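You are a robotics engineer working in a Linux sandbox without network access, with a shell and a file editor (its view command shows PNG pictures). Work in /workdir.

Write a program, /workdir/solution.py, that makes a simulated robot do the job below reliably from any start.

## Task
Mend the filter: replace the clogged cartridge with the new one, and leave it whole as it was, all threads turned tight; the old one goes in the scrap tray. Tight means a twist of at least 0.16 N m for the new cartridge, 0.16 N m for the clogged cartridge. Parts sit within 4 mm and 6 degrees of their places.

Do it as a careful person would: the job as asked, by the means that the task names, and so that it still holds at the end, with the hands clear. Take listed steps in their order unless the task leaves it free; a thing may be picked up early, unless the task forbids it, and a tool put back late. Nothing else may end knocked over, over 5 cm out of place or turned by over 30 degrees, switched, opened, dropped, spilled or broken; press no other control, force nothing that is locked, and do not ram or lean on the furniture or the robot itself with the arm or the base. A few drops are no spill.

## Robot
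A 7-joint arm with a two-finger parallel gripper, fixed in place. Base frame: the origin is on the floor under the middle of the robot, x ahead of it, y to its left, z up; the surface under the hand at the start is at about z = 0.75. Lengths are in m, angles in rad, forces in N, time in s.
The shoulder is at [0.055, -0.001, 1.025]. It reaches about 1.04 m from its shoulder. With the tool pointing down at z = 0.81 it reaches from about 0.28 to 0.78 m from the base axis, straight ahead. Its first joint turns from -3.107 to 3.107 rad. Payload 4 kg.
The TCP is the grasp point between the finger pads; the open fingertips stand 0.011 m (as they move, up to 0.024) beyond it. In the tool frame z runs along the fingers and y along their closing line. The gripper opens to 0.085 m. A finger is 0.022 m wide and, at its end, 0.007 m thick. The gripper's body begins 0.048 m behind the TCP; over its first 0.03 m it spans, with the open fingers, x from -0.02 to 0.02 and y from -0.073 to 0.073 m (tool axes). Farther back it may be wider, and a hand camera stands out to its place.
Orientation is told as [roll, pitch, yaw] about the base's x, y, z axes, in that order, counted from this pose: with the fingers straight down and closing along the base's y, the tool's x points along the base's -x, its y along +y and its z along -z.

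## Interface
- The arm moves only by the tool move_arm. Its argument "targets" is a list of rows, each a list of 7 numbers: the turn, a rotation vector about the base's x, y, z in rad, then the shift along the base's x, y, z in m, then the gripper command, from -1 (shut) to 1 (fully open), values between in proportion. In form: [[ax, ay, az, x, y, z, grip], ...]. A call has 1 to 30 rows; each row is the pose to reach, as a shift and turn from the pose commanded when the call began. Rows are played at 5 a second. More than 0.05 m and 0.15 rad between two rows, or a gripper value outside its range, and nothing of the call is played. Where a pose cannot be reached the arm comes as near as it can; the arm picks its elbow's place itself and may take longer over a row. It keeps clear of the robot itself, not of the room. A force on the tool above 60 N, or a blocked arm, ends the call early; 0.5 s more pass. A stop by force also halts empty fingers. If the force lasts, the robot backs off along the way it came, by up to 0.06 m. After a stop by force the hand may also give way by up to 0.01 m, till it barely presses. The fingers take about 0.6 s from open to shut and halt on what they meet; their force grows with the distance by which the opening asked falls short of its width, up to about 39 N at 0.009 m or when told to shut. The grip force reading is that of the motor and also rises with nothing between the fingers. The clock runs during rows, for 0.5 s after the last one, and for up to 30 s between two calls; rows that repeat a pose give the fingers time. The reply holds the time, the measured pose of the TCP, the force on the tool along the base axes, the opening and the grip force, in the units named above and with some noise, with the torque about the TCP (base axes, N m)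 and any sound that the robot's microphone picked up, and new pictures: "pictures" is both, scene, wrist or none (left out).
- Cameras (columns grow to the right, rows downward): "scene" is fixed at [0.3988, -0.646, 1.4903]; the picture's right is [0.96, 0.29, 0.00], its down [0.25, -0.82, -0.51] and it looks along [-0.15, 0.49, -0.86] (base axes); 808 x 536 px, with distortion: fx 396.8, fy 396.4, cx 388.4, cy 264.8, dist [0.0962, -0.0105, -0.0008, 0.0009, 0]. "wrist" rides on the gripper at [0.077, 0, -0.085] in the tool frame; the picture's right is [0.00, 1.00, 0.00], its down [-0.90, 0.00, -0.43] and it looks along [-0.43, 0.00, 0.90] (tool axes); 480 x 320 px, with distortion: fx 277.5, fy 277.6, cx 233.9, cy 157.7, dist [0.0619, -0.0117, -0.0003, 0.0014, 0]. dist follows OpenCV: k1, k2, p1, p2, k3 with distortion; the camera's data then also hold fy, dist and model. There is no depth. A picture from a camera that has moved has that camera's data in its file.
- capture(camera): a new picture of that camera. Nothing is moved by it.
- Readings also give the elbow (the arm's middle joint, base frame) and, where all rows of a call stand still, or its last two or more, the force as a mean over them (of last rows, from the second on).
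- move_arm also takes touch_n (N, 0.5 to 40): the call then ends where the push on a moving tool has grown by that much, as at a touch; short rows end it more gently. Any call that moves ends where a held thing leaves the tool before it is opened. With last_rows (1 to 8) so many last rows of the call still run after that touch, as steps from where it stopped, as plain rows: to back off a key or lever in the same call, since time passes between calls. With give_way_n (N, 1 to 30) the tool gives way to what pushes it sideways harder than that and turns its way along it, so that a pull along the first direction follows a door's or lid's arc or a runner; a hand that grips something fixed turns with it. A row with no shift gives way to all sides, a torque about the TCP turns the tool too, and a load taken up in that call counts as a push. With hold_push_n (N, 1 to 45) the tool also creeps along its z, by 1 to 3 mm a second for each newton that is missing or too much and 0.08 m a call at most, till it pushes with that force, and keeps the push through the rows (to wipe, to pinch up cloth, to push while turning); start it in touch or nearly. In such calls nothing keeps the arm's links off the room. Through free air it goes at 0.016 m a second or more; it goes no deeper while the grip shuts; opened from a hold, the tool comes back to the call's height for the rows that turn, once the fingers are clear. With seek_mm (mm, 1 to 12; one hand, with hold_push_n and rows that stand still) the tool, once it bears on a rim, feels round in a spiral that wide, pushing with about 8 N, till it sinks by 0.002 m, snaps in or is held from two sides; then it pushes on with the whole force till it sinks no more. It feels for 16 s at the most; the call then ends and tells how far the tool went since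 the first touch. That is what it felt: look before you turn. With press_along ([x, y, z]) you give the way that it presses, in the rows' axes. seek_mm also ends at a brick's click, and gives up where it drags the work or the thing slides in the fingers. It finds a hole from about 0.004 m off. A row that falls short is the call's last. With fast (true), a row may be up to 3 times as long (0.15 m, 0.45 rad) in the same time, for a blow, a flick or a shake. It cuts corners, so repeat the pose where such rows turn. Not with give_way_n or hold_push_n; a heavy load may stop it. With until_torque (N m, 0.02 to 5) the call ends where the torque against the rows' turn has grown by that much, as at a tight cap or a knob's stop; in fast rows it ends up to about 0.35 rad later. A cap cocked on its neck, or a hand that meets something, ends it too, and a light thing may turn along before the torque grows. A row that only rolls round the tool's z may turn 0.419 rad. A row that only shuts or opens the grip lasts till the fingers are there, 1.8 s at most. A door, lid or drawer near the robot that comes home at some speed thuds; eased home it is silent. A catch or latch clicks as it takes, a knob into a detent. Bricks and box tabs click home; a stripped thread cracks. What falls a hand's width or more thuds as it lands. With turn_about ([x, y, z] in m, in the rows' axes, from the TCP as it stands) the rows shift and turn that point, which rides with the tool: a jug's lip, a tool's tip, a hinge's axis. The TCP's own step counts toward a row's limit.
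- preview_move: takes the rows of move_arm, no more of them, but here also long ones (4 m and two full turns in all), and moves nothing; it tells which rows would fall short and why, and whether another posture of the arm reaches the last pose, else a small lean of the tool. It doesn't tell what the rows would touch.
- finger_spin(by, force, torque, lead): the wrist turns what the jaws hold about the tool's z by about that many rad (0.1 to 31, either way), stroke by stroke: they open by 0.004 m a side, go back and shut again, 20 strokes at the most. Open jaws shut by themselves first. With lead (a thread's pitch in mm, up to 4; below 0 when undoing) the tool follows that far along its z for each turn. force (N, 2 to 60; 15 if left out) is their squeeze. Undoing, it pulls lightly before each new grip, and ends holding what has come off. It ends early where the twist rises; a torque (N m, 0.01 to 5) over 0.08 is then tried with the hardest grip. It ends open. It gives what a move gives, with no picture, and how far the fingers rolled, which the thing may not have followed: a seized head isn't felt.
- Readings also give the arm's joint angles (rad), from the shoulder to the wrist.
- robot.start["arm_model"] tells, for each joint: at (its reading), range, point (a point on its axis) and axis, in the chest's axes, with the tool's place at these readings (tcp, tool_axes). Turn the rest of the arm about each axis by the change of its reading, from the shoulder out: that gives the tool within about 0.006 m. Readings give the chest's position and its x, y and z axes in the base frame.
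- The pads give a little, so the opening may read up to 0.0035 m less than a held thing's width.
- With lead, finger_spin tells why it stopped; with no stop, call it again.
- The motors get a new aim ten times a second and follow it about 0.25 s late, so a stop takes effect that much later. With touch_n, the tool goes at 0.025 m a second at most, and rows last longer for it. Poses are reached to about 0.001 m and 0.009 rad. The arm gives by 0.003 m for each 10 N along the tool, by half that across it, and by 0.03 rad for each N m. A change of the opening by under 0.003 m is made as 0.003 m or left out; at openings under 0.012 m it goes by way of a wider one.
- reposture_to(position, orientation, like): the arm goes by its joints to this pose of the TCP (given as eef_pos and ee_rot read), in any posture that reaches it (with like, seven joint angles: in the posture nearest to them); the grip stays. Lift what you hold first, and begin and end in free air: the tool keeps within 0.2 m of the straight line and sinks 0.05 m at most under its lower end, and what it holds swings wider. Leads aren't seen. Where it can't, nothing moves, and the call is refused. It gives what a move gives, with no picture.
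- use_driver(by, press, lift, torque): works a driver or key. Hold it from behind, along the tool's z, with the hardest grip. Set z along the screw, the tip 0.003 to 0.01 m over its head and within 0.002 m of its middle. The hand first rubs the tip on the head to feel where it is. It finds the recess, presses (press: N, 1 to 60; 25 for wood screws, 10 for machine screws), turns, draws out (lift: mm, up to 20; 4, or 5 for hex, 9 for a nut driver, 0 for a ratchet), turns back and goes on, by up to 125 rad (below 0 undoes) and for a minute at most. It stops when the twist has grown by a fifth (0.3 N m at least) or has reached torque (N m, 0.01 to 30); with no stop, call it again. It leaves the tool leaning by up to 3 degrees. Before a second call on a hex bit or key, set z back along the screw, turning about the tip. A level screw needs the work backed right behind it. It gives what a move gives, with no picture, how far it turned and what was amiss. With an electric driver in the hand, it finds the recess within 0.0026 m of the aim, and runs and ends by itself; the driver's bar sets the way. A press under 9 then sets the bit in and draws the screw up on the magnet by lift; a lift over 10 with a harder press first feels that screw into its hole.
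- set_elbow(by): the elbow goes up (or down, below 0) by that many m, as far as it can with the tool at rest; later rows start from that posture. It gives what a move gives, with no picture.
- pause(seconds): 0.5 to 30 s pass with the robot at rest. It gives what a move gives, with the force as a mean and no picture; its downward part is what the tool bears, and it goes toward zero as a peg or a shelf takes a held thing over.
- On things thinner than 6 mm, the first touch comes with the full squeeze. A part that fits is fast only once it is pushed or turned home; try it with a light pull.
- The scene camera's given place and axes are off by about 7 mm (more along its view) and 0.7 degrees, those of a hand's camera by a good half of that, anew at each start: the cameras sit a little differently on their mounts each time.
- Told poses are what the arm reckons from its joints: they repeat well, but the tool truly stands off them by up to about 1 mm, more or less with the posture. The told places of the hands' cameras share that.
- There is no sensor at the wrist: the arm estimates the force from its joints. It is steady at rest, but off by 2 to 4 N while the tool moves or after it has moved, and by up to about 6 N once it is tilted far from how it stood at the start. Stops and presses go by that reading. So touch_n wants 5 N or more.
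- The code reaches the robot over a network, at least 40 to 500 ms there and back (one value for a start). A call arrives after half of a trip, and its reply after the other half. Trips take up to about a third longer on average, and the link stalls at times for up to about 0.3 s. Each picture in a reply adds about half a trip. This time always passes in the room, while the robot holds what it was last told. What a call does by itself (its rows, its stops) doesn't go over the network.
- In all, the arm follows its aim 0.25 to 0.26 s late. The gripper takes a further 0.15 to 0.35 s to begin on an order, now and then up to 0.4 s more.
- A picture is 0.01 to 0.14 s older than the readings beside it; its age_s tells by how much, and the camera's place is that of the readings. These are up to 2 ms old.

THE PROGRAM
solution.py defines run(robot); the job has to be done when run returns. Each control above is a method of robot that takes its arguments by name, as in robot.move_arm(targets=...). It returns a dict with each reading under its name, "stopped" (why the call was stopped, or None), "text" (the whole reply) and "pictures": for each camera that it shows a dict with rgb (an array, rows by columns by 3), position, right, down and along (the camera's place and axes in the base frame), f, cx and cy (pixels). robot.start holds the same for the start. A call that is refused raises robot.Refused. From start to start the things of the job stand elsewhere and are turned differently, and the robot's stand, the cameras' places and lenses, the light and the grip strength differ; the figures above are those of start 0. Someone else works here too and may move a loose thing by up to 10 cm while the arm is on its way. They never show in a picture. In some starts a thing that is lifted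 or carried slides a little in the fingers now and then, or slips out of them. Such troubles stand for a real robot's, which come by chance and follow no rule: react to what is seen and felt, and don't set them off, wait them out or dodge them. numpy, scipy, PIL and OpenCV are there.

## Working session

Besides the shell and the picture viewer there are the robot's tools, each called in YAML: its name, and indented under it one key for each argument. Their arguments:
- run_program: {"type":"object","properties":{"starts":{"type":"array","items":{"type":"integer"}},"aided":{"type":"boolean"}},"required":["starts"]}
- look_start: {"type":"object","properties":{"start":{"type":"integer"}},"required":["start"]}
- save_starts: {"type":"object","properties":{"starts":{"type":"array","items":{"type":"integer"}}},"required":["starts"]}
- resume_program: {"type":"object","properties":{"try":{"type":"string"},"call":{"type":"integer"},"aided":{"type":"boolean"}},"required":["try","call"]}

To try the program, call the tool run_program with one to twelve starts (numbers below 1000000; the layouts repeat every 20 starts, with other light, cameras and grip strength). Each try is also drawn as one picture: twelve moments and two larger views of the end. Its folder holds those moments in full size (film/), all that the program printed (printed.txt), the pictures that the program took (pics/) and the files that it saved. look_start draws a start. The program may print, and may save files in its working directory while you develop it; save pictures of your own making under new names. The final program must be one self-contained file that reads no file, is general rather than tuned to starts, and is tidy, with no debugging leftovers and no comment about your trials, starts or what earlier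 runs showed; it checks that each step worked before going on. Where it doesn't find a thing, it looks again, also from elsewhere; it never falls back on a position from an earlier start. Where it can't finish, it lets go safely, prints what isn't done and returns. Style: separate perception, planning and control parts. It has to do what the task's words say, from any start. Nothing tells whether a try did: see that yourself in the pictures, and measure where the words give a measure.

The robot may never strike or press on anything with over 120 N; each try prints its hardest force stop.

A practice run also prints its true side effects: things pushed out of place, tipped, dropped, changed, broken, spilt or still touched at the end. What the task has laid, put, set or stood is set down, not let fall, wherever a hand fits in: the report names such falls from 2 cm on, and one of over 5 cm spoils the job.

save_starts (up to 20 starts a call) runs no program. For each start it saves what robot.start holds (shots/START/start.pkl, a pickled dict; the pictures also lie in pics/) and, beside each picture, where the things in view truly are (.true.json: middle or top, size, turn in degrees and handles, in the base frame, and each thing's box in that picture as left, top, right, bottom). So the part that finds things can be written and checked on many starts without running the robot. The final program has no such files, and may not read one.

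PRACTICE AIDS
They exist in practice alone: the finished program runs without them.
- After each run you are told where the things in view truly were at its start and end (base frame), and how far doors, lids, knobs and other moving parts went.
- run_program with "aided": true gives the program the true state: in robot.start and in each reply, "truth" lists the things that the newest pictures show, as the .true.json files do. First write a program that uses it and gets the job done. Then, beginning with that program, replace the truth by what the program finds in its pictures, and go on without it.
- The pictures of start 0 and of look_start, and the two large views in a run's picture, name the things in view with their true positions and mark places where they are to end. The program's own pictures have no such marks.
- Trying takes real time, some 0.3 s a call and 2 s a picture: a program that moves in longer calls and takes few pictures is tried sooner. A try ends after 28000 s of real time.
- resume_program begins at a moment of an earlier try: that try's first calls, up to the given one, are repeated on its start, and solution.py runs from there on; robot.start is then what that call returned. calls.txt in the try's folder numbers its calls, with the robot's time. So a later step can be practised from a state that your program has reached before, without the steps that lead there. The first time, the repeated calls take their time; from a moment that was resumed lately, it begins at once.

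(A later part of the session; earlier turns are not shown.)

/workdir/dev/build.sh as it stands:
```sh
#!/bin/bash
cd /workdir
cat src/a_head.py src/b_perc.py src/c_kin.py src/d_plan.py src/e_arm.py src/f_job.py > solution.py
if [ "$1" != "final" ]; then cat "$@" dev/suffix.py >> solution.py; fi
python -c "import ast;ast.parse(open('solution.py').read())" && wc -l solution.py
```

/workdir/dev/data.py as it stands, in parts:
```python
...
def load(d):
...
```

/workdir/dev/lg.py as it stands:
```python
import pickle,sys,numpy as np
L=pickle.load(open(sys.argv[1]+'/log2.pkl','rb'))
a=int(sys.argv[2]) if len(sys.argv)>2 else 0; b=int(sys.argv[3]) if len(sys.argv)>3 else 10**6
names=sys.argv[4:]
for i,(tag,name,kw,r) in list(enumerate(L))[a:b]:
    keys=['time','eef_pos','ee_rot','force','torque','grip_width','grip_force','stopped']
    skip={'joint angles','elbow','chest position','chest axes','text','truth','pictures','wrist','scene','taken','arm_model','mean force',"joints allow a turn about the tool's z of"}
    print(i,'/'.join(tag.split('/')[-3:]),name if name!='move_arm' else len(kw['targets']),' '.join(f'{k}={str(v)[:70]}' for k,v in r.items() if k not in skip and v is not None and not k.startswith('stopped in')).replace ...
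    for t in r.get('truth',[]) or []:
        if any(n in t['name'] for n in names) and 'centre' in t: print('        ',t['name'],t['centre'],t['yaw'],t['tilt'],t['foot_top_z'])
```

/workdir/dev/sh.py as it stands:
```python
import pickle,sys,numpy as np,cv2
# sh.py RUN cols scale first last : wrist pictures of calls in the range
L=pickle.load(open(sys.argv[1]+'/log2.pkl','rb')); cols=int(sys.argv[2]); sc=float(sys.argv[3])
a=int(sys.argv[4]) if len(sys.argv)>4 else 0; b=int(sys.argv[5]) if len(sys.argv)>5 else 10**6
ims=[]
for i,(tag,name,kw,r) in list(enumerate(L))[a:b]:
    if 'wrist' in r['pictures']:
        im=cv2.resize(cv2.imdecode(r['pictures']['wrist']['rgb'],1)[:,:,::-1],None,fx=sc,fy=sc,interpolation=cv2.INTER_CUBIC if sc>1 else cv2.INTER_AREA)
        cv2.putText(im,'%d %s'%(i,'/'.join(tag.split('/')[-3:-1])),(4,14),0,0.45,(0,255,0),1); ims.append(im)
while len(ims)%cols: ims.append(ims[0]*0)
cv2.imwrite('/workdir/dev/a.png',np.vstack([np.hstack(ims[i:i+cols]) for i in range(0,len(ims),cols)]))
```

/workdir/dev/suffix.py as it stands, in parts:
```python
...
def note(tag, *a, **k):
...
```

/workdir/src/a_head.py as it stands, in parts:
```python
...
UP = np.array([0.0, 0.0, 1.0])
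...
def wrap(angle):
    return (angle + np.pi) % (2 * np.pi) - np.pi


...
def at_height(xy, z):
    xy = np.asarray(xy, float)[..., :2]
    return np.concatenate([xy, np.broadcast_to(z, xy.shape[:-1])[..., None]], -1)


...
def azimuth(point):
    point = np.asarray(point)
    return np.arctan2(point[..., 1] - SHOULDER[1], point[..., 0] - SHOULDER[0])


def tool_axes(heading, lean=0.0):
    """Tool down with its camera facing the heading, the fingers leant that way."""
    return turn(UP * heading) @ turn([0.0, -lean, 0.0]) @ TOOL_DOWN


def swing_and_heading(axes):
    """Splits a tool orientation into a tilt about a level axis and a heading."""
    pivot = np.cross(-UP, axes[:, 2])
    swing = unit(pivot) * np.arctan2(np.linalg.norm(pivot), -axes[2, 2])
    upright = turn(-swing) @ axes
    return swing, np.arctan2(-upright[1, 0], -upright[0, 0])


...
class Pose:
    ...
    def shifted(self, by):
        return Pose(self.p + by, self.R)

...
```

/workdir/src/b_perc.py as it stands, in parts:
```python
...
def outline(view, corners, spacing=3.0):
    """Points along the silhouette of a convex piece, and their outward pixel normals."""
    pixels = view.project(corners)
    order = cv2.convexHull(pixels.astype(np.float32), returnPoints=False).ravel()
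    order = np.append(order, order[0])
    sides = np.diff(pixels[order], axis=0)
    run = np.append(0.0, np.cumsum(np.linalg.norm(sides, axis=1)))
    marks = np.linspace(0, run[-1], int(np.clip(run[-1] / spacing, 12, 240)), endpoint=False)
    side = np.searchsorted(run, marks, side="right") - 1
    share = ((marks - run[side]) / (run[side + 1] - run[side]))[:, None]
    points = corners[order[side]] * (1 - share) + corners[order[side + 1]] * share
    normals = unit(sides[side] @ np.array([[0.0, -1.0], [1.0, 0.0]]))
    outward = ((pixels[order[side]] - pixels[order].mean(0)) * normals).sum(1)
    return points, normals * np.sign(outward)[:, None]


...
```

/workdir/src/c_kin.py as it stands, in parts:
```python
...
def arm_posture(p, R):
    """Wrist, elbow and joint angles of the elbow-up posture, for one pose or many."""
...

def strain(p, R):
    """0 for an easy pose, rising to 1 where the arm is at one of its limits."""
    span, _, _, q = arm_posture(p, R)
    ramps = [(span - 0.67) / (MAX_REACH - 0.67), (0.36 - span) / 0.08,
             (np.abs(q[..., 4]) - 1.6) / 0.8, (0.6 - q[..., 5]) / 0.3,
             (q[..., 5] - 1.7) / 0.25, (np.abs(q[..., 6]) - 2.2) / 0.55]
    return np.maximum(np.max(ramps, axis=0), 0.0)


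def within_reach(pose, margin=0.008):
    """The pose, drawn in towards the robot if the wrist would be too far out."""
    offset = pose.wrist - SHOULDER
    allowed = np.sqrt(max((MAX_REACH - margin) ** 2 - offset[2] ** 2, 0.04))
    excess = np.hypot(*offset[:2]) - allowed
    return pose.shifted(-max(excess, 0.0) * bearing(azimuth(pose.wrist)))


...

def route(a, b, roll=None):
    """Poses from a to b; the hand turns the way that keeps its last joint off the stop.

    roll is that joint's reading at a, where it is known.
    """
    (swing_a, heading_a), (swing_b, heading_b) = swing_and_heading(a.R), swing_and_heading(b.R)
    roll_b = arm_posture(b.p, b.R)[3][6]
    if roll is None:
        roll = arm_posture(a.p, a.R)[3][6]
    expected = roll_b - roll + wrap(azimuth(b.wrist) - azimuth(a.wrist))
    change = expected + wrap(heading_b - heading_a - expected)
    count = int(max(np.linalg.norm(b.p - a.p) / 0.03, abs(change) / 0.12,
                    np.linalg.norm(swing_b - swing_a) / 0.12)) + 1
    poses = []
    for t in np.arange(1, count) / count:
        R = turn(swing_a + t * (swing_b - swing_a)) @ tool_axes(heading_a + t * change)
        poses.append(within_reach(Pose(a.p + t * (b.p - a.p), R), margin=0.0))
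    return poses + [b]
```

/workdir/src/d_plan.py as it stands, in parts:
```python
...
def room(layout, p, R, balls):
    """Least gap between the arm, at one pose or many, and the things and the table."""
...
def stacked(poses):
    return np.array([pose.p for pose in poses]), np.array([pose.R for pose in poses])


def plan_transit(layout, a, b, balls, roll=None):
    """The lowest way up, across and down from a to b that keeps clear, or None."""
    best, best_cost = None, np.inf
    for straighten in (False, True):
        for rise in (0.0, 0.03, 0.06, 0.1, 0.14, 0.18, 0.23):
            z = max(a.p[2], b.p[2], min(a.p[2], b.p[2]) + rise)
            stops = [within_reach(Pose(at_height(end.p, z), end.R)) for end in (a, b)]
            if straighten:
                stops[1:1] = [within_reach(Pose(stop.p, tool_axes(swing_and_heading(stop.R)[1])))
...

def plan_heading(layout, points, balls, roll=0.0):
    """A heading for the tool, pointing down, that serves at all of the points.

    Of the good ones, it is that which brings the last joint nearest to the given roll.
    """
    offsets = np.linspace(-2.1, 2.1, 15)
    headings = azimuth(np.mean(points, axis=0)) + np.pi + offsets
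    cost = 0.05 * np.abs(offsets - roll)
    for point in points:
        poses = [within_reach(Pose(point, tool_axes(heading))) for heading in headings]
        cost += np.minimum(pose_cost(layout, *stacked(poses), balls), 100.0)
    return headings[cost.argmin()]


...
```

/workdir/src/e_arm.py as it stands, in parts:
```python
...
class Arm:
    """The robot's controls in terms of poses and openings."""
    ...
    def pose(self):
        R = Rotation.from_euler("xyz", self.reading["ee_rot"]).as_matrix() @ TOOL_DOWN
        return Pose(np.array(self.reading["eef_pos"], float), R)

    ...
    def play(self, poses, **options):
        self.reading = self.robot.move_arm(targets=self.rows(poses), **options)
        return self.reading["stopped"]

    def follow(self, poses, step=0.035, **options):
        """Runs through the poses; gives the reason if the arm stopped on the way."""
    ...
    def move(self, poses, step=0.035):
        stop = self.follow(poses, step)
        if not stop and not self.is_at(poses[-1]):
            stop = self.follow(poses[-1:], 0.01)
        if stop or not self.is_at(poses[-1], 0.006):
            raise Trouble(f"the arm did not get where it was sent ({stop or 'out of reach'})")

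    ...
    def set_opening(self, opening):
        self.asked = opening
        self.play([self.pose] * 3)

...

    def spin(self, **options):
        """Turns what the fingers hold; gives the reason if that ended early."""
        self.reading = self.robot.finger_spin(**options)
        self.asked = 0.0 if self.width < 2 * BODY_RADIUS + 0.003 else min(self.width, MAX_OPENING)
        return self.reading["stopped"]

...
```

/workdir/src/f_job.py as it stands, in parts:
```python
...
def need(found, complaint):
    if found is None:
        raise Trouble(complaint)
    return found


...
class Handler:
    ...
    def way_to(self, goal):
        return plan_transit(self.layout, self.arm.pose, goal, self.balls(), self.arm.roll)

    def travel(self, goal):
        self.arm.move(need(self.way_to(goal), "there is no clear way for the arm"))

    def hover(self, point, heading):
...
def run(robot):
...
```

```bash
cd /workdir && python - <<'EOF'
s=open('src/c_kin.py').read()
old=s[s.index('def route('):s.index('    count = int(max(np.linalg.norm(b.p')]
new='''def route(a, b, roll=None):
    """Poses from a to b.

    Given the last joint's reading at a, the hand turns the way that keeps that joint off
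    its stop; else it turns the short way.
    """
    (swing_a, heading_a), (swing_b, heading_b) = swing_and_heading(a.R), swing_and_heading(b.R)
    expected = 0.0
    if roll is not None:
        expected = arm_posture(b.p, b.R)[3][6] - roll + wrap(azimuth(b.wrist) - azimuth(a.wrist))
    change = expected + wrap(heading_b - heading_a - expected)
'''
s=s.replace(old,new)
s=s.replace('''def strain(p, R):
    """0 for an easy pose, rising to 1 where the arm is at one of its limits."""''','''def strain(p, R, free_roll=False):
    """0 for an easy pose, rising to 1 where the arm is at one of its limits."""''')
s=s.replace("return np.maximum(np.max(ramps, axis=0), 0.0)","return np.maximum(np.max(ramps[:-1] if free_roll else ramps, axis=0), 0.0)")
open('src/c_kin.py','w').write(s)
s=open('src/d_plan.py').read()
old=s[s.index('def plan_transit('):s.index('def plan_heading(')]
new='''def plan_transit(layout, a, b, balls, roll):
    """The lowest way up, across and down from a to b that keeps clear, or None."""
    best, best_cost = None, np.inf
    for straighten in (False, True):
        for rise in (0.0, 0.03, 0.06, 0.1, 0.14, 0.18, 0.23):
            z = max(a.p[2], b.p[2], min(a.p[2], b.p[2]) + rise)
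            stops = [within_reach(Pose(at_height(end.p, z), end.R), 0.0) for end in (a, b)]
            if straighten:
                stops[1:1] = [within_reach(Pose(stop.p, tool_axes(swing_and_heading(stop.R)[1])))
                              for stop in stops]
            stops, path = [a, *stops, b], []
            for leg, (start, end) in enumerate(zip(stops, stops[1:]), 1):
                if np.linalg.norm(end.p - start.p) + np.abs(end.R - start.R).max() > 1e-4:
                    path += route(start, end, roll if 2 * leg == len(stops) else None)
            p, R = stacked([a, *path, b])
            space, effort = room(layout, p, R, balls), strain(p, R, free_roll=True)
            to_ends = [np.linalg.norm(p - end.p, axis=1)
                       + 0.1 * np.abs(R - end.R).max((1, 2)) for end in (a, b)]
            wanted = np.min([np.full(len(p), 0.025), space[0] - 0.003 + 0.15 * to_ends[0],
                             space[-1] - 0.003 + 0.15 * to_ends[1]], axis=0)
            rolls = np.abs(np.unwrap(np.append(roll, arm_posture(p, R)[3][:, 6])))[1:]
            strained = (effort.max() > max(1.15, effort[0] + 0.1)
                        or rolls.max() > max(2.9, rolls[0] + 0.2))
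            cost = max((wanted - space).max(), 0.0) + 0.004 * strained
            if cost == 0.0:
                return path or [b]
            if cost < best_cost and space.min() > min(space[0], space[-1], 0.008) - 0.003:
                best, best_cost = path or [b], cost
    return best


'''
s=s.replace(old,new)
open('src/d_plan.py','w').write(s)
s=open('src/b_perc.py').read()
s=s.replace("np.clip(run[-1] / spacing, 12, 240)","np.clip(run[-1] / spacing, 24, 240)")
open('src/b_perc.py','w').write(s)
s=open('src/e_arm.py').read()
s=s.replace('''        return self.reading["stopped"]

    def follow(''','''        return self.reading["stopped"] or ("out of reach" if "out of reach" in self.reading["text"] else None)

    def follow(''')
s=s.replace('''    def spin(''','''    def raise_elbow(self):
        """Brings the elbow back up if it has swung out while the hand turned."""
        if abs(self.reading["joint angles"][2]) > 0.4:
            before = self.reading["joint angles"]
            self.reading = self.robot.set_elbow(by=0.3)
            note('elbow', before, self.reading["joint angles"], self.reading["stopped"])

    def spin(''')
open('src/e_arm.py','w').write(s)
s=open('src/f_job.py').read()
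s=s.replace('''        self.arm.move(need(self.way_to(goal), "there is no clear way for the arm"))
''','''        self.arm.raise_elbow()
        self.arm.move(need(self.way_to(goal), "there is no clear way for the arm"))
''')
open('src/f_job.py','w').write(s)
EOF
dev/build.sh /dev/null; python - <<'EOF'
import pickle
L=pickle.load(open('/workdir/runs/017_start20/log2.pkl','rb'))
print(' '.join('%d:%.1f/%.1f'%(i,r['joint angles'][2],r['joint angles'][6]) for i,(t,n,k,r) in enumerate(L[:72]) if 'joint angles' in r))
print(L[80][3]['text'].split('\n')[-1])
EOF
```

```text
1672 solution.py
0:0.0/-1.2 1:0.0/0.0 2:0.0/0.0 4:0.0/0.0 6:-0.1/0.0 8:0.1/0.0 10:0.3/0.1 12:-0.2/1.5 14:0.4/-0.9 15:0.5/-1.4 17:0.5/-1.4 18:0.5/-0.8 20:0.5/-0.8 21:0.5/-0.8 22:0.5/-0.8 23:0.5/-0.8 25:-0.3/1.5 27:-0.3/1.5 28:-0.3/1.5 29:-0.3/1.5 30:-0.3/1.5 31:-0.5/1.8 33:-0.5/1.8 34:-0.5/1.8 36:-0.5/1.8 37:-0.5/1.8 38:-0.5/1.8 39:-0.5/1.8 41:-0.1/-0.4 42:0.0/-0.5 44:0.0/-0.5 45:0.0/-0.5 46:0.1/-0.5 47:0.1/-0.5 48:-0.2/0.1 50:-0.2/0.1 51:-0.2/0.1 52:-0.2/0.1 53:-0.2/0.1 54:-0.2/-0.3 56:-0.2/-0.4 57:-0.2/-0.4 58:-0.2/-0.3 59:-0.2/-0.3 60:-0.1/-0.0 62:-0.1/-0.1 63:-0.1/-0.1 64:-0.1/-0.1 65:-0.7/2.9 66:-0.7/3.0 67:-0.6/3.0 68:-0.7/3.1 69:-0.1/0.6 70:0.5/-2.0 71:1.6/-3.1
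chest axes: [[1.0, 0.0, 0.0], [0.0, 1.0, 0.0], [0.0, 0.0, 1.0]]
```

run_program:
  starts: [2,21]
  aided: true

```text
start 2: the program ran to its end; ended at 388 s after 109 calls; force stops 0; side effects: none; picture: runs/018_start2/film.png
truly, at the start (base frame, m): clay filter pot middle [0.599, -0.196, 0.82], turned -140.0 degrees; clay filter lid middle [0.599, -0.196, 0.908], turned -140.0 degrees; new cartridge middle [0.629, -0.487, 0.776], turned 174.0 degrees; scrap tray top [0.45, -0.486, 0.754], turned -83.0 degrees; scrap tray middle [0.45, -0.486, 0.767], turned -83.0 degrees
truly, at the end (base frame, m): clay filter pot middle [0.599, -0.195, 0.82], turned -140.0 degrees; clay filter lid middle [0.459, -0.005, 0.776], turned -140.0 degrees; new cartridge middle [0.66, -0.018, 0.803], turned 104.0 degrees; clogged cartridge middle [0.448, -0.485, 0.807], turned 11.0 degrees; leaflet middle [0.882, -0.162, 0.883], turned -98.0 degrees
TROUBLE 82 the stud is not to be seen
TROUBLE 101 the stud is not to be seen
Not done: screw the new cartridge on tight; put the lid back (the stud is not to be seen).

start 21: the program ran to its end; ended at 409 s after 113 calls; force stops 0; side effects: none; picture: runs/018_start21/film.png
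truly, at the start (base frame, m): clay filter pot middle [0.421, -0.49, 0.82], turned -142.0 degrees; clay filter lid middle [0.421, -0.49, 0.908], turned -142.0 degrees; new cartridge middle [0.279, -0.831, 0.776], turned -179.0 degrees; scrap tray top [0.189, -0.548, 0.754], turned -141.0 degrees; scrap tray middle [0.189, -0.548, 0.767], turned -141.0 degrees
truly, at the end (base frame, m): clay filter pot middle [0.418, -0.486, 0.82], turned 19.0 degrees; clay filter lid middle [0.462, -0.26, 0.776], turned -142.0 degrees; new cartridge middle [0.28, -0.384, 0.803], turned 14.0 degrees; clogged cartridge middle [0.194, -0.546, 0.807], turned -2.0 degrees; scrap tray top [0.189, -0.548, 0.754], turned -141.0 degrees; scrap tray middle [0.189, -0.548, 0.767], turned -141.0 degrees
TROUBLE 83 the stud is not to be seen
TROUBLE 107 the stud is not to be seen
Not done: screw the new cartridge on tight; put the lid back (the stud is not to be seen).
```

```bash
cd /workdir && cut -c1-200 runs/018_start21/notes.txt; cat > dev/tr.py <<'EOF'
import pickle,sys,numpy as np
# tr.py RUN name... : calls at which the named things changed
L=pickle.load(open(sys.argv[1]+'/log2.pkl','rb')); last={}
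for i,(tag,name,kw,r) in enumerate(L):
    for t in r.get('truth') or []:
        if 'centre' in t and any(n in t['name'] for n in sys.argv[2:]):
            v=np.array([*t['centre'],t['yaw']/1000,t['tilt']/1000])
            if t['name'] not in last or np.abs(v-last[t['name']]).max()>0.0015:
                last[t['name']]=v; print(i,tag.split('/')[0],tag.split('/')[-1],t['name'][-13:],t['centre'],t['yaw'],t['tilt'],r.get('force'),r.get('fingers rolled',''))
EOF
python dev/tr.py runs/018_start21 pot; python dev/sh.py runs/018_start21 3 1.2 50 84
```

```text
3 round 1 lid_err[0.3,-0.2]
16 calib 0.976 [0.9,-0.1,-5.6,-1.0,-2.2,-4.3] lid_err[0.9,-0.1]
16 leaflet 0.975
16 tray 0.668 tray_err[-0.6,2.3]
16 cartridge 1.55 cart_err[2.2,-1.0,0.0] tilt 92/92
16 grasp 2.5 51.9 0.0756
18 elbow [-0.784, 0.794, 0.48, 0.813, -0.333, 1.593, -1.401] [-0.887, 0.777, 0.195, 0.803, -0.134, 1.573, -1.499] None
20 cartridge 1.47 cart_err[2.6,-0.1,0.0] tilt 92/92
22 take 0.00071
25 held 0.47 [-3.5,5.6,2.3] cart_err[-2.9,7.1,6.4] tilt 89/92
28 held 0.357 [-3.0,-4.1,3.4] cart_err[-0.6,-4.5,1.7] tilt 5/8
29 down 0.00205
34 covered [1000.0,1000.0,1000.0,1000.0,1000.0,1000.0,1000.0,1000.0]
34 round 0.986 lid_err[0.6,0.1]
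36 take 0.000495
40 held 1 [0.1,0.7,-0.1] lid_err[0.9,-0.0]
41 down -0.000311
46 round 0.874 pot_err[0.6,0.0]
46 cartridge 1.35 old_err[0.9,-0.6,-0.5] tilt 0/0
48 take 0.000286
50 spin -12.8 None [420.5,-490.2,862.3]
51 spin -9.46 it turns too hard, or the strokes slip, at about 0.62 N m [420.1,-489.7,864.6]
52 spin -2.63 it has come off its thread and is still held [417.5,-486.0,867.3]
54 elbow [-1.171, 0.827, -0.609, 0.86, 0.419, 1.552, 2.972] [-1.136, 0.806, -0.501, 0.864, 0.34, 1.534, 3.012] None
57 tray 0.703 tray_err[2.9,1.7]
58 held 0.849 [1.6,0.5,-2.2] old_err[0.9,0.2,-1.4] tilt 1/1
60 down -0.00203
64 cartridge 1.67 old_err[0.3,1.0,-3.5] tilt 0/0
67 round 0.889 pot_err[1.1,-0.0]
67 cartridge 0
67 stud 0.871 1 0.845 pot_err[1.2,-0.9]
70 cartridge 1.44 cart_err[0.2,-0.5,0.5] tilt 0/0
72 elbow [-0.595, 0.534, 0.693, 1.721, -0.387, 1.031, -1.721] [-0.675, 0.51, 0.567, 1.719, -0.312, 1.009, -1.791] None
74 cartridge 1.46 cart_err[0.1,-0.7,0.5] tilt 0/0
76 take 0.000414
79 elbow [-0.717, 0.6, 0.508, 1.789, -0.375, 0.848, -1.751] [-0.827, 0.578, 0.34, 1.785, -0.251, 0.82, -1.862] None
82 held 0.864 [1.5,0.2,0.2] cart_err[1.4,0.9,-0.0] tilt 1/0
83 TROUBLE the stud is not to be seen
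86 held 0.885 [2.1,0.3,-1.7] cart_err[0.9,-0.8,-1.1] tilt 1/2
87 down -0.00183
92 round 0.887 pot_err[1.0,0.1]
92 cartridge 0
92 stud 0.872 1 0.858 pot_err[1.0,-0.6]
95 cartridge 1.51 cart_err[0.9,-0.3,0.5] tilt 0/0
97 elbow [-0.775, 0.471, 0.408, 1.742, -0.227, 0.969, -1.871] [-0.775, 0.471, 0.408, 1.742, -0.227, 0.969, -1.871] None
99 cartridge 1.51 cart_err[0.9,-0.6,0.5] tilt 0/0
101 take 0.000362
106 held 0.835 [1.8,0.4,-0.1] cart_err[1.7,0.6,0.3] tilt 1/1
107 TROUBLE the stud is not to be seen
110 held 0.865 [1.8,0.0,-1.6] cart_err[1.1,-0.5,-1.9] tilt 1/1
111 down -0.00181
0 start start ay filter pot [0.421, -0.49, 0.82] -142.0 0 [0.0, 0.0, 0.0] 
51 attempt spin ay filter pot [0.42, -0.489, 0.82] -114.0 0 [-1.2, 0.9, -1.4] -9.46
52 attempt spin ay filter pot [0.418, -0.486, 0.82] 19.0 0 [0.1, 1.4, -1.9] -2.635
```

View /workdir/dev/a.png

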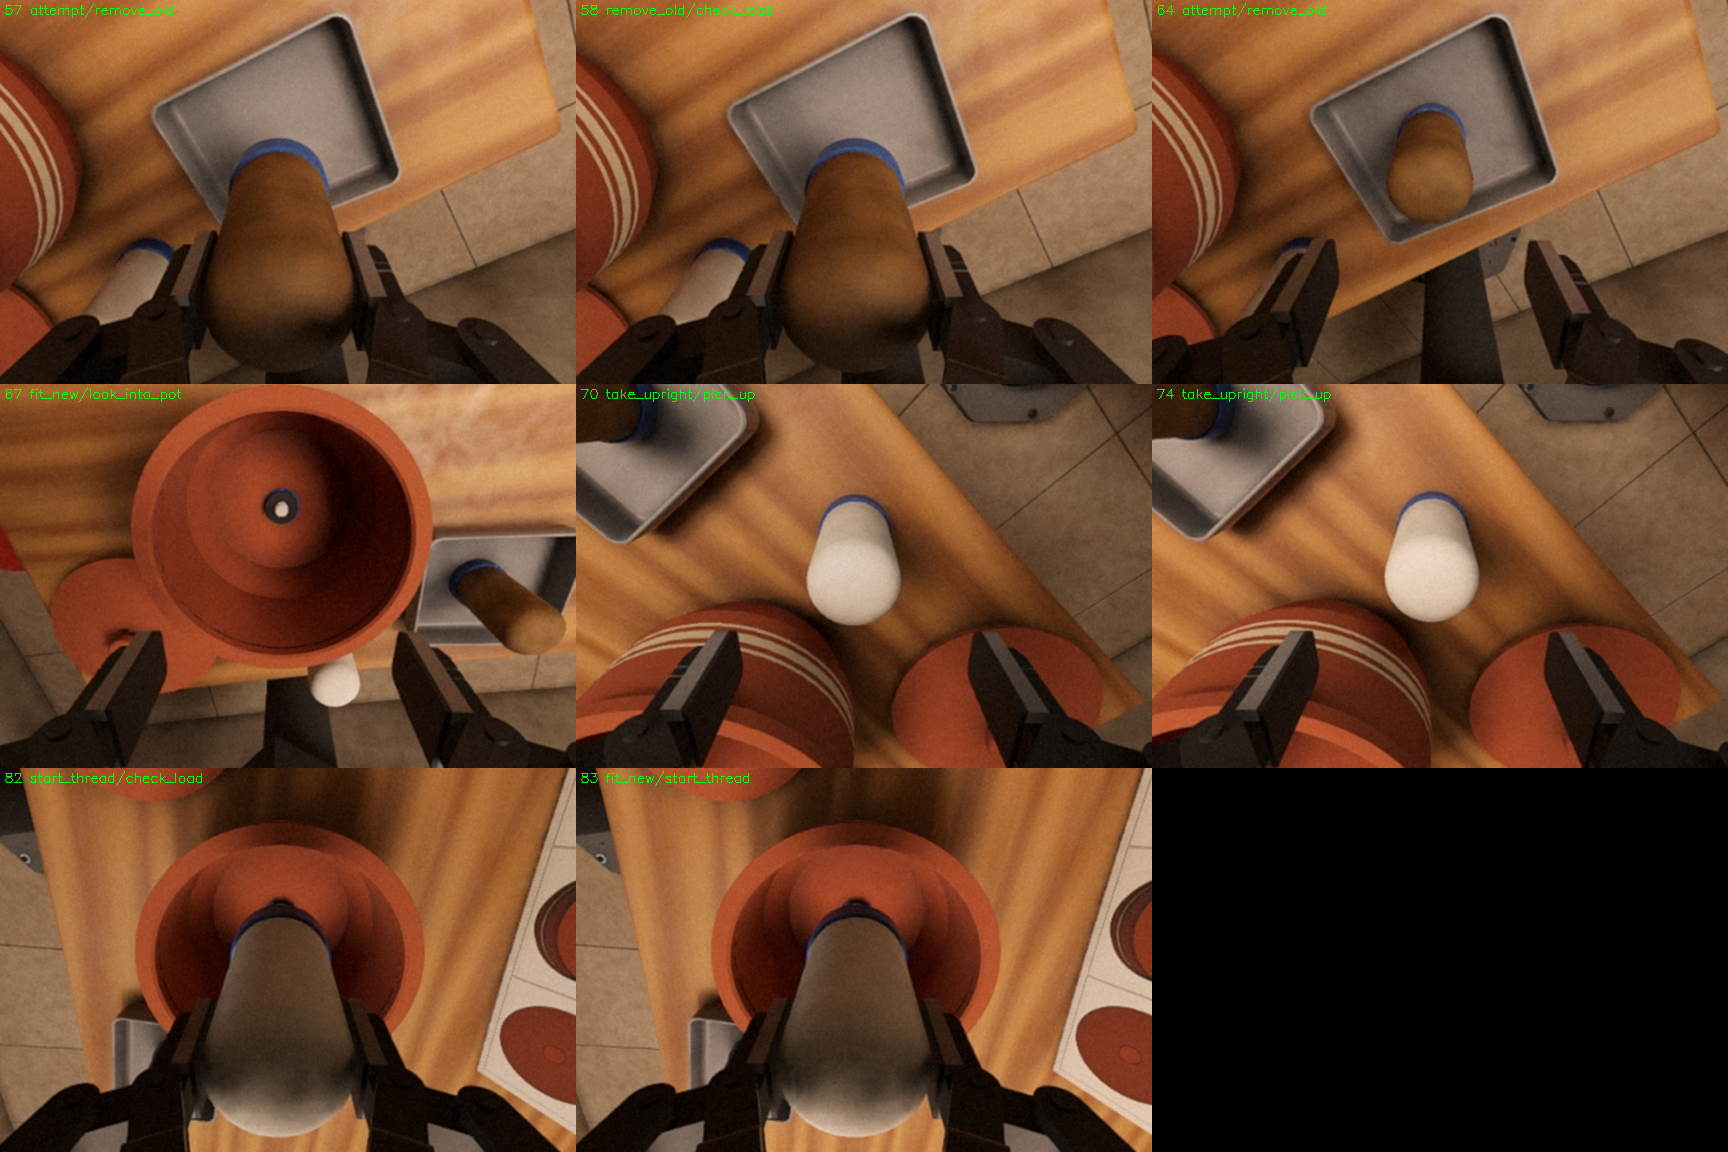

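```bash
cd /workdir && python dev/lg.py runs/018_start21 48 54 clogged | cut -c1-260; for r in 018_start2 017_start20 011_start8; do python dev/tr.py runs/$r clogged | head -5; done
cat > dev/x1.py <<'EOF'

def run(robot):
    arm=Arm(robot); arm.asked=0.073
    def st(r):
        T={t['name']:t for t in r['truth']}; a,b=T['clay filter pot'],T['clogged cartridge']
        return 'pot %s %.0f rel %.0f z %s tilt %d f %s tz %.2f tcp %s r %s'%(a['centre'][:2],a['yaw'],(b['yaw']-a['yaw']+180)%360-180,b['foot_top_z'],b['tilt'],r['force'],r['torque'][2],r['eef_pos'],r['ee_rot'][:2])
    print(st(arm.reading))
    for k in range(14):
        s=arm.spin(by=-1.0 if k>1 else -3,force=30,lead=-1.5); print(k,arm.reading['fingers rolled'],st(arm.reading),(s or '')[:30])
        if s and 'come off' in s: break
EOF
dev/build.sh dev/x1.py
```

```text
48 take_from_above/take/feel_towards 13 time=108.0 p=[0.4218,-0.4909,0.8571] r=[-0.002,0.003,2.217] f=[-0.4,1.0,-0.6] t=[-0.08,0.0,-0.05] gwidth=0.0852 gf=0.1
         clogged cartridge [0.421, -0.49, 0.825] -142.0 0 [0.771, 0.878]
49 take_from_above/take/set_opening 3 time=110.1 p=[0.4216,-0.4912,0.8575] r=[0.0,0.003,2.217] f=[-2.7,0.0,1.7] t=[-0.06,0.01,-0.02] gwidth=0.0492 gf=24.5
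         clogged cartridge [0.421, -0.49, 0.825] -142.0 0 [0.771, 0.878]
50 remove_old/unscrew/spin finger_spin time=181.2 p=[0.4205,-0.4902,0.8623] r=[0.01,-0.003,-0.742] f=[1.2,0.7,-0.5] t=[-0.07,0.35,-0.09] gwidth=0.0735 gf=0.2 fingers rolled=-12.758 strokes=6
         clogged cartridge [0.421, -0.49, 0.828] -131.0 0 [0.775, 0.882]
51 remove_old/unscrew/spin finger_spin stopped=it turns too hard,or the strokes slip,at about 0.62 N m time=260.4 p=[0.4201,-0.4897,0.8646] r=[-0.012,0.012,2.782] f=[-1.2,0.9,-1.4] t=[-0.11,0.02,-0.06] gwidth=0.0735 gf=0.2 fingers rolled=-9.46 strokes=6
         clogged cartridge [0.42, -0.489, 0.83] 66.0 0 [0.776, 0.883]
52 remove_old/unscrew/spin finger_spin stopped=it has come off its thread and is still held time=278.0 p=[0.4175,-0.486,0.8673] r=[0.016,-0.002,-0.892] f=[0.1,1.4,-1.9] t=[-0.2,0.12,-0.01] gwidth=0.0492 gf=24.8 fingers rolled=-2.635 strokes=3
         clogged cartridge [0.418, -0.486, 0.835] -157.0 0 [0.781, 0.889]
53 unscrew/rise/move 11 time=280.9 p=[0.418,-0.4862,1.001] r=[0.016,-0.002,-0.892] f=[-1.0,0.2,-2.8] t=[-0.03,-0.04,-0.07] gwidth=0.0492 gf=24.6
         clogged cartridge [0.418, -0.486, 0.968] -157.0 1 [0.915, 1.022]
48 attempt look ged cartridge [0.599, -0.196, 0.825] -140.0 0 None 
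52 attempt spin ged cartridge [0.599, -0.195, 0.828] -129.0 0 [0.2, -0.6, 1.0] -12.758
53 attempt spin ged cartridge [0.598, -0.195, 0.83] -127.0 0 [0.2, -0.8, 0.8] -12.566
54 attempt spin ged cartridge [0.598, -0.197, 0.835] -127.0 1 [0.3, -0.1, -1.4] -6.283
55 attempt move ged cartridge [0.598, -0.197, 0.966] -127.0 1 [0.9, -0.9, -1.8] 
61 attempt look ged cartridge [0.302, -0.512, 0.825] -135.0 0 None 
65 attempt spin ged cartridge [0.302, -0.512, 0.828] -123.0 0 [-0.7, 0.5, 1.2] -12.758
66 attempt spin ged cartridge [0.302, -0.512, 0.83] -123.0 0 [-0.1, 1.4, 1.3] -12.566
67 attempt spin ged cartridge [0.301, -0.512, 0.835] 56.0 0 [-0.9, 0.6, -1.3] -3.142
68 attempt move ged cartridge [0.301, -0.512, 0.965] 56.0 0 [1.2, -0.9, -0.5] 
45 remove_old look ged cartridge [0.285, -0.373, 0.825] 176.0 0 None 
50 remove_old spin ged cartridge [0.285, -0.374, 0.828] -153.0 0 [0.6, -1.4, 0.5] -13.107
51 remove_old spin ged cartridge [0.285, -0.373, 0.834] 28.0 1 [-0.2, -1.0, -1.9] -9.425
53 remove_old move ged cartridge [0.285, -0.373, 0.986] 28.0 1 [0.1, -1.7, -1.8] 
54 remove_old move ged cartridge [0.123, -0.44, 0.985] -128.0 0 [0.6, 0.5, -1.1] 
1682 solution.py
```

resume_program:
  try: "018_start21"
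  call: 50
  aided: true

```text
start 21: the program ran to its end; ended at 181 s after 0 calls; force stops 0; side effects: none; picture: runs/019_start21/film.png
truly, at the start (base frame, m): clay filter pot middle [0.421, -0.49, 0.82], turned -142.0 degrees; clay filter lid middle [0.421, -0.49, 0.908], turned -142.0 degrees; new cartridge middle [0.279, -0.831, 0.776], turned -179.0 degrees; scrap tray top [0.189, -0.548, 0.754], turned -141.0 degrees; scrap tray middle [0.189, -0.548, 0.767], turned -141.0 degrees
truly, at the end (base frame, m): clay filter pot middle [0.421, -0.49, 0.82], turned -142.0 degrees; clay filter lid middle [0.462, -0.26, 0.776], turned -142.0 degrees; new cartridge middle [0.282, -0.392, 0.803], turned 163.0 degrees; clogged cartridge middle [0.421, -0.49, 0.828], turned -131.0 degrees; scrap tray top [0.189, -0.548, 0.754], turned -141.0 degrees; scrap tray middle [0.189, -0.548, 0.767], turned -141.0 degrees; leaflet middle [0.682, -0.706, 0.883], turned -128.0 degrees
Traceback (most recent call last):
  File "solution.py", line 1677, in run
    _run(Logged(robot))
    ~~~~^^^^^^^^^^^^^^^
  File "solution.py", line 1628, in run
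    print(st(arm.reading))
          ~~^^^^^^^^^^^^^
  File "solution.py", line 1626, in st
    T={t['name']:t for t in r['truth']}; a,b=T['clay filter pot'],T['clogged cartridge']
                                                                  ~^^^^^^^^^^^^^^^^^^^^^
KeyError: 'clogged cartridge'
```

```bash
cd /workdir && cat > dev/x1.py <<'EOF'

def run(robot):
    arm=Arm(robot); arm.asked=0.073
    def st():
        r=arm.reading
        T={t['name']:t for t in robot.capture(camera='wrist')['truth']}; a,b=T['clay filter pot'],T['clogged cartridge']
        return 'pot %s %.0f rel %.0f z %s tilt %d f %s tcp %s r %s'%(a['centre'][:2],a['yaw'],(b['yaw']-a['yaw']+180)%360-180,b['foot_top_z'][0],b['tilt'],r['force'],r['eef_pos'],r['ee_rot'][:2])
    print(st())
    for k in range(9):
        s=arm.spin(by=-1.0,force=30,lead=-2); print(k,arm.reading['fingers rolled'],st(),(s or '')[:30])
        if s and 'come off' in s: break
        arm.set_opening(0.0); p=arm.pose
        s=arm.follow([p.shifted(UP*0.008)],0.002,touch_n=7); print('    pull',bool(s),'%.4f'%(arm.pose.p[2]-p.p[2]),st())
        if not s: break
        arm.follow([p],0.002)
EOF
dev/build.sh dev/x1.py
```

```text
1687 solution.py
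```

resume_program:
  try: "018_start21"
  call: 50
  aided: true

```text
start 21: the program ran to its end; ended at 318 s after 42 calls; force stops 0; side effects: cf old is still touched; picture: runs/020_start21/film.png
truly, at the start (base frame, m): clay filter pot middle [0.421, -0.49, 0.82], turned -142.0 degrees; clay filter lid middle [0.421, -0.49, 0.908], turned -142.0 degrees; new cartridge middle [0.279, -0.831, 0.776], turned -179.0 degrees; scrap tray top [0.189, -0.548, 0.754], turned -141.0 degrees; scrap tray middle [0.189, -0.548, 0.767], turned -141.0 degrees
truly, at the end (base frame, m): clay filter pot middle [0.421, -0.49, 0.82], turned -142.0 degrees; clay filter lid middle [0.462, -0.26, 0.776], turned -142.0 degrees; new cartridge middle [0.282, -0.392, 0.803], turned 163.0 degrees; clogged cartridge middle [0.421, -0.489, 0.838], turned -89.0 degrees; scrap tray top [0.189, -0.548, 0.754], turned -141.0 degrees; scrap tray middle [0.189, -0.548, 0.767], turned -141.0 degrees; leaflet middle [0.682, -0.706, 0.883], turned -128.0 degrees
pot [0.421, -0.49] -142 rel 11 z 0.775 tilt 0 f [1.2, 0.7, -0.5] tcp [0.4203, -0.4901, 0.8623] r [0.01, -0.003]
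0 -0.995 pot [0.421, -0.49] -142 rel 69 z 0.775 tilt 0 f [-0.4, 1.4, -0.9] tcp [0.4203, -0.4904, 0.8628] r [0.004, 0.007] 
    pull True 0.0000 pot [0.421, -0.49] -142 rel 69 z 0.775 tilt 0 f [-0.4, 1.9, -0.7] tcp [0.4203, -0.4903, 0.863] r [0.004, 0.007]
1 -0.995 pot [0.421, -0.49] -142 rel 126 z 0.775 tilt 0 f [-0.8, 0.4, -0.5] tcp [0.4206, -0.4901, 0.8638] r [-0.002, 0.007] 
    pull True 0.0000 pot [0.421, -0.49] -142 rel 126 z 0.775 tilt 0 f [-0.9, 0.5, -0.6] tcp [0.4206, -0.4901, 0.8638] r [-0.002, 0.007]
2 -0.995 pot [0.421, -0.49] -142 rel -177 z 0.776 tilt 0 f [-0.8, 1.3, -0.7] tcp [0.4209, -0.4898, 0.8647] r [-0.003, 0.009] 
    pull True 0.0000 pot [0.421, -0.49] -142 rel -177 z 0.776 tilt 0 f [-1.0, 1.3, -1.0] tcp [0.4208, -0.4898, 0.8647] r [-0.003, 0.009]
3 -0.995 pot [0.421, -0.49] -142 rel -119 z 0.776 tilt 0 f [-0.5, 0.7, -1.1] tcp [0.4206, -0.4899, 0.8649] r [0.005, 0.01] 
    pull True 0.0000 pot [0.421, -0.49] -142 rel -119 z 0.776 tilt 0 f [-0.6, 1.1, -1.2] tcp [0.4206, -0.49, 0.8651] r [0.005, 0.01]
4 -0.995 pot [0.421, -0.49] -142 rel -62 z 0.776 tilt 0 f [0.4, 1.2, -2.0] tcp [0.4202, -0.4896, 0.8652] r [0.003, 0.012] 
    pull True 0.0000 pot [0.421, -0.49] -142 rel -62 z 0.776 tilt 0 f [0.1, 1.7, -2.0] tcp [0.4203, -0.4896, 0.8654] r [0.003, 0.012]
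5 -0.995 pot [0.421, -0.49] -142 rel -5 z 0.776 tilt 0 f [-1.1, 0.3, -1.4] tcp [0.4215, -0.4891, 0.8658] r [0.004, 0.012] 
    pull True 0.0000 pot [0.421, -0.49] -142 rel -5 z 0.776 tilt 0 f [-1.6, 0.4, -1.3] tcp [0.4201, -0.4897, 0.8663] r [0.0, 0.012]
6 -0.995 pot [0.421, -0.49] -142 rel 53 z 0.776 tilt 0 f [-0.8, 1.0, -1.1] tcp [0.4211, -0.4896, 0.8667] r [0.0, 0.014] 
    pull False 0.0077 pot [0.421, -0.49] -142 rel 53 z 0.784 tilt 0 f [-0.1, 1.1, -2.4] tcp [0.4202, -0.4891, 0.8746] r [0.002, 0.014]
```

```bash
cd /workdir && python dev/lg.py runs/018_start21 19 31 new | cut -c1-200; python dev/sh.py runs/018_start21 3 1.2 19 30
```

```text
19 pick_up/travel/move 29 time=42.0 p=[0.2308,-0.7966,0.8395] r=[0.487,0.635,-3.052] f=[1.1,-0.5,-0.3] t=[-0.01,0.2,-0.12] gwidth=0.0759 gf=0.1
         new cartridge [0.279, -0.831, 0.776] -179.0 92 [0.747, 0.804]
20 stand_up/pick_up/look capture 
         new cartridge [0.279, -0.831, 0.776] -179.0 92 [0.747, 0.804]
21 pick_up/take/move 5 time=44.2 p=[0.2515,-0.8095,0.8149] r=[0.487,0.635,-3.052] f=[0.2,-0.1,0.1] t=[0.0,0.25,-0.11] gwidth=0.0759 gf=0.0
         new cartridge [0.279, -0.831, 0.776] -179.0 92 [0.747, 0.804]
22 pick_up/take/feel_towards 13 time=47.5 p=[0.2739,-0.8275,0.7861] r=[0.48,0.642,-3.063] f=[1.3,-0.6,-1.0] t=[0.01,0.15,-0.16] gwidth=0.0759 gf=0.0
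         new cartridge [0.279, -0.831, 0.776] -179.0 92 [0.747, 0.804]
23 pick_up/take/set_opening 3 time=49.7 p=[0.2737,-0.8274,0.7873] r=[0.482,0.643,-3.061] f=[1.6,-0.5,1.8] t=[0.07,0.27,-0.11] gwidth=0.0519 gf=24.8
         new cartridge [0.28, -0.834, 0.776] -161.0 92 [0.747, 0.805]
24 pick_up/rise/move 4 time=51.2 p=[0.274,-0.8275,0.8016] r=[0.48,0.642,-3.063] f=[0.4,0.1,-2.9] t=[-0.03,0.13,-0.09] gwidth=0.0519 gf=23.7
         new cartridge [0.281, -0.834, 0.79] -163.0 92 [0.761, 0.819]
25 stand_up/check_load/look capture 
         new cartridge [0.281, -0.834, 0.79] -163.0 92 [0.761, 0.819]
26 put_aside/set_down/move 30 time=58.3 p=[0.2712,-0.4756,1.0313] r=[-0.641,-0.59,0.92] f=[1.0,-1.3,-3.5] t=[0.11,0.02,0.07] gwidth=0.0516 gf=23.2
         new cartridge [0.284, -0.474, 1.023] -175.0 39 [0.964, 1.082]
27 put_aside/set_down/move 14 time=61.8 p=[0.2699,-0.3923,0.8417] r=[-0.019,-0.899,0.136] f=[1.6,0.6,-3.7] t=[0.09,0.09,-0.15] gwidth=0.0516 gf=22.1
         new cartridge [0.283, -0.39, 0.834] 165.0 8 [0.778, 0.891]
28 set_down/check_load/look capture 
         new cartridge [0.283, -0.39, 0.835] 165.0 8 [0.778, 0.891]
29 set_down/lower_onto/feel_towards 13 stopped=stopped in row 10: the f on the tool changed by as much as was ask time=64.8 p=[0.27,-0.3924,0.8139] r=[-0.016,-0.901,0.131] f=[1.7,-1.6,-3.9] t=[0.23,0.
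         new cartridge [0.284, -0.391, 0.808] 164.0 3 [0.753, 0.864]
30 set_down/release/set_opening 3 time=66.7 p=[0.2701,-0.3924,0.8138] r=[-0.016,-0.901,0.133] f=[1.3,-2.0,-2.1] t=[0.25,0.06,0.2] gwidth=0.072 gf=0.0
         new cartridge [0.282, -0.392, 0.803] 163.0 0 [0.75, 0.857]
```

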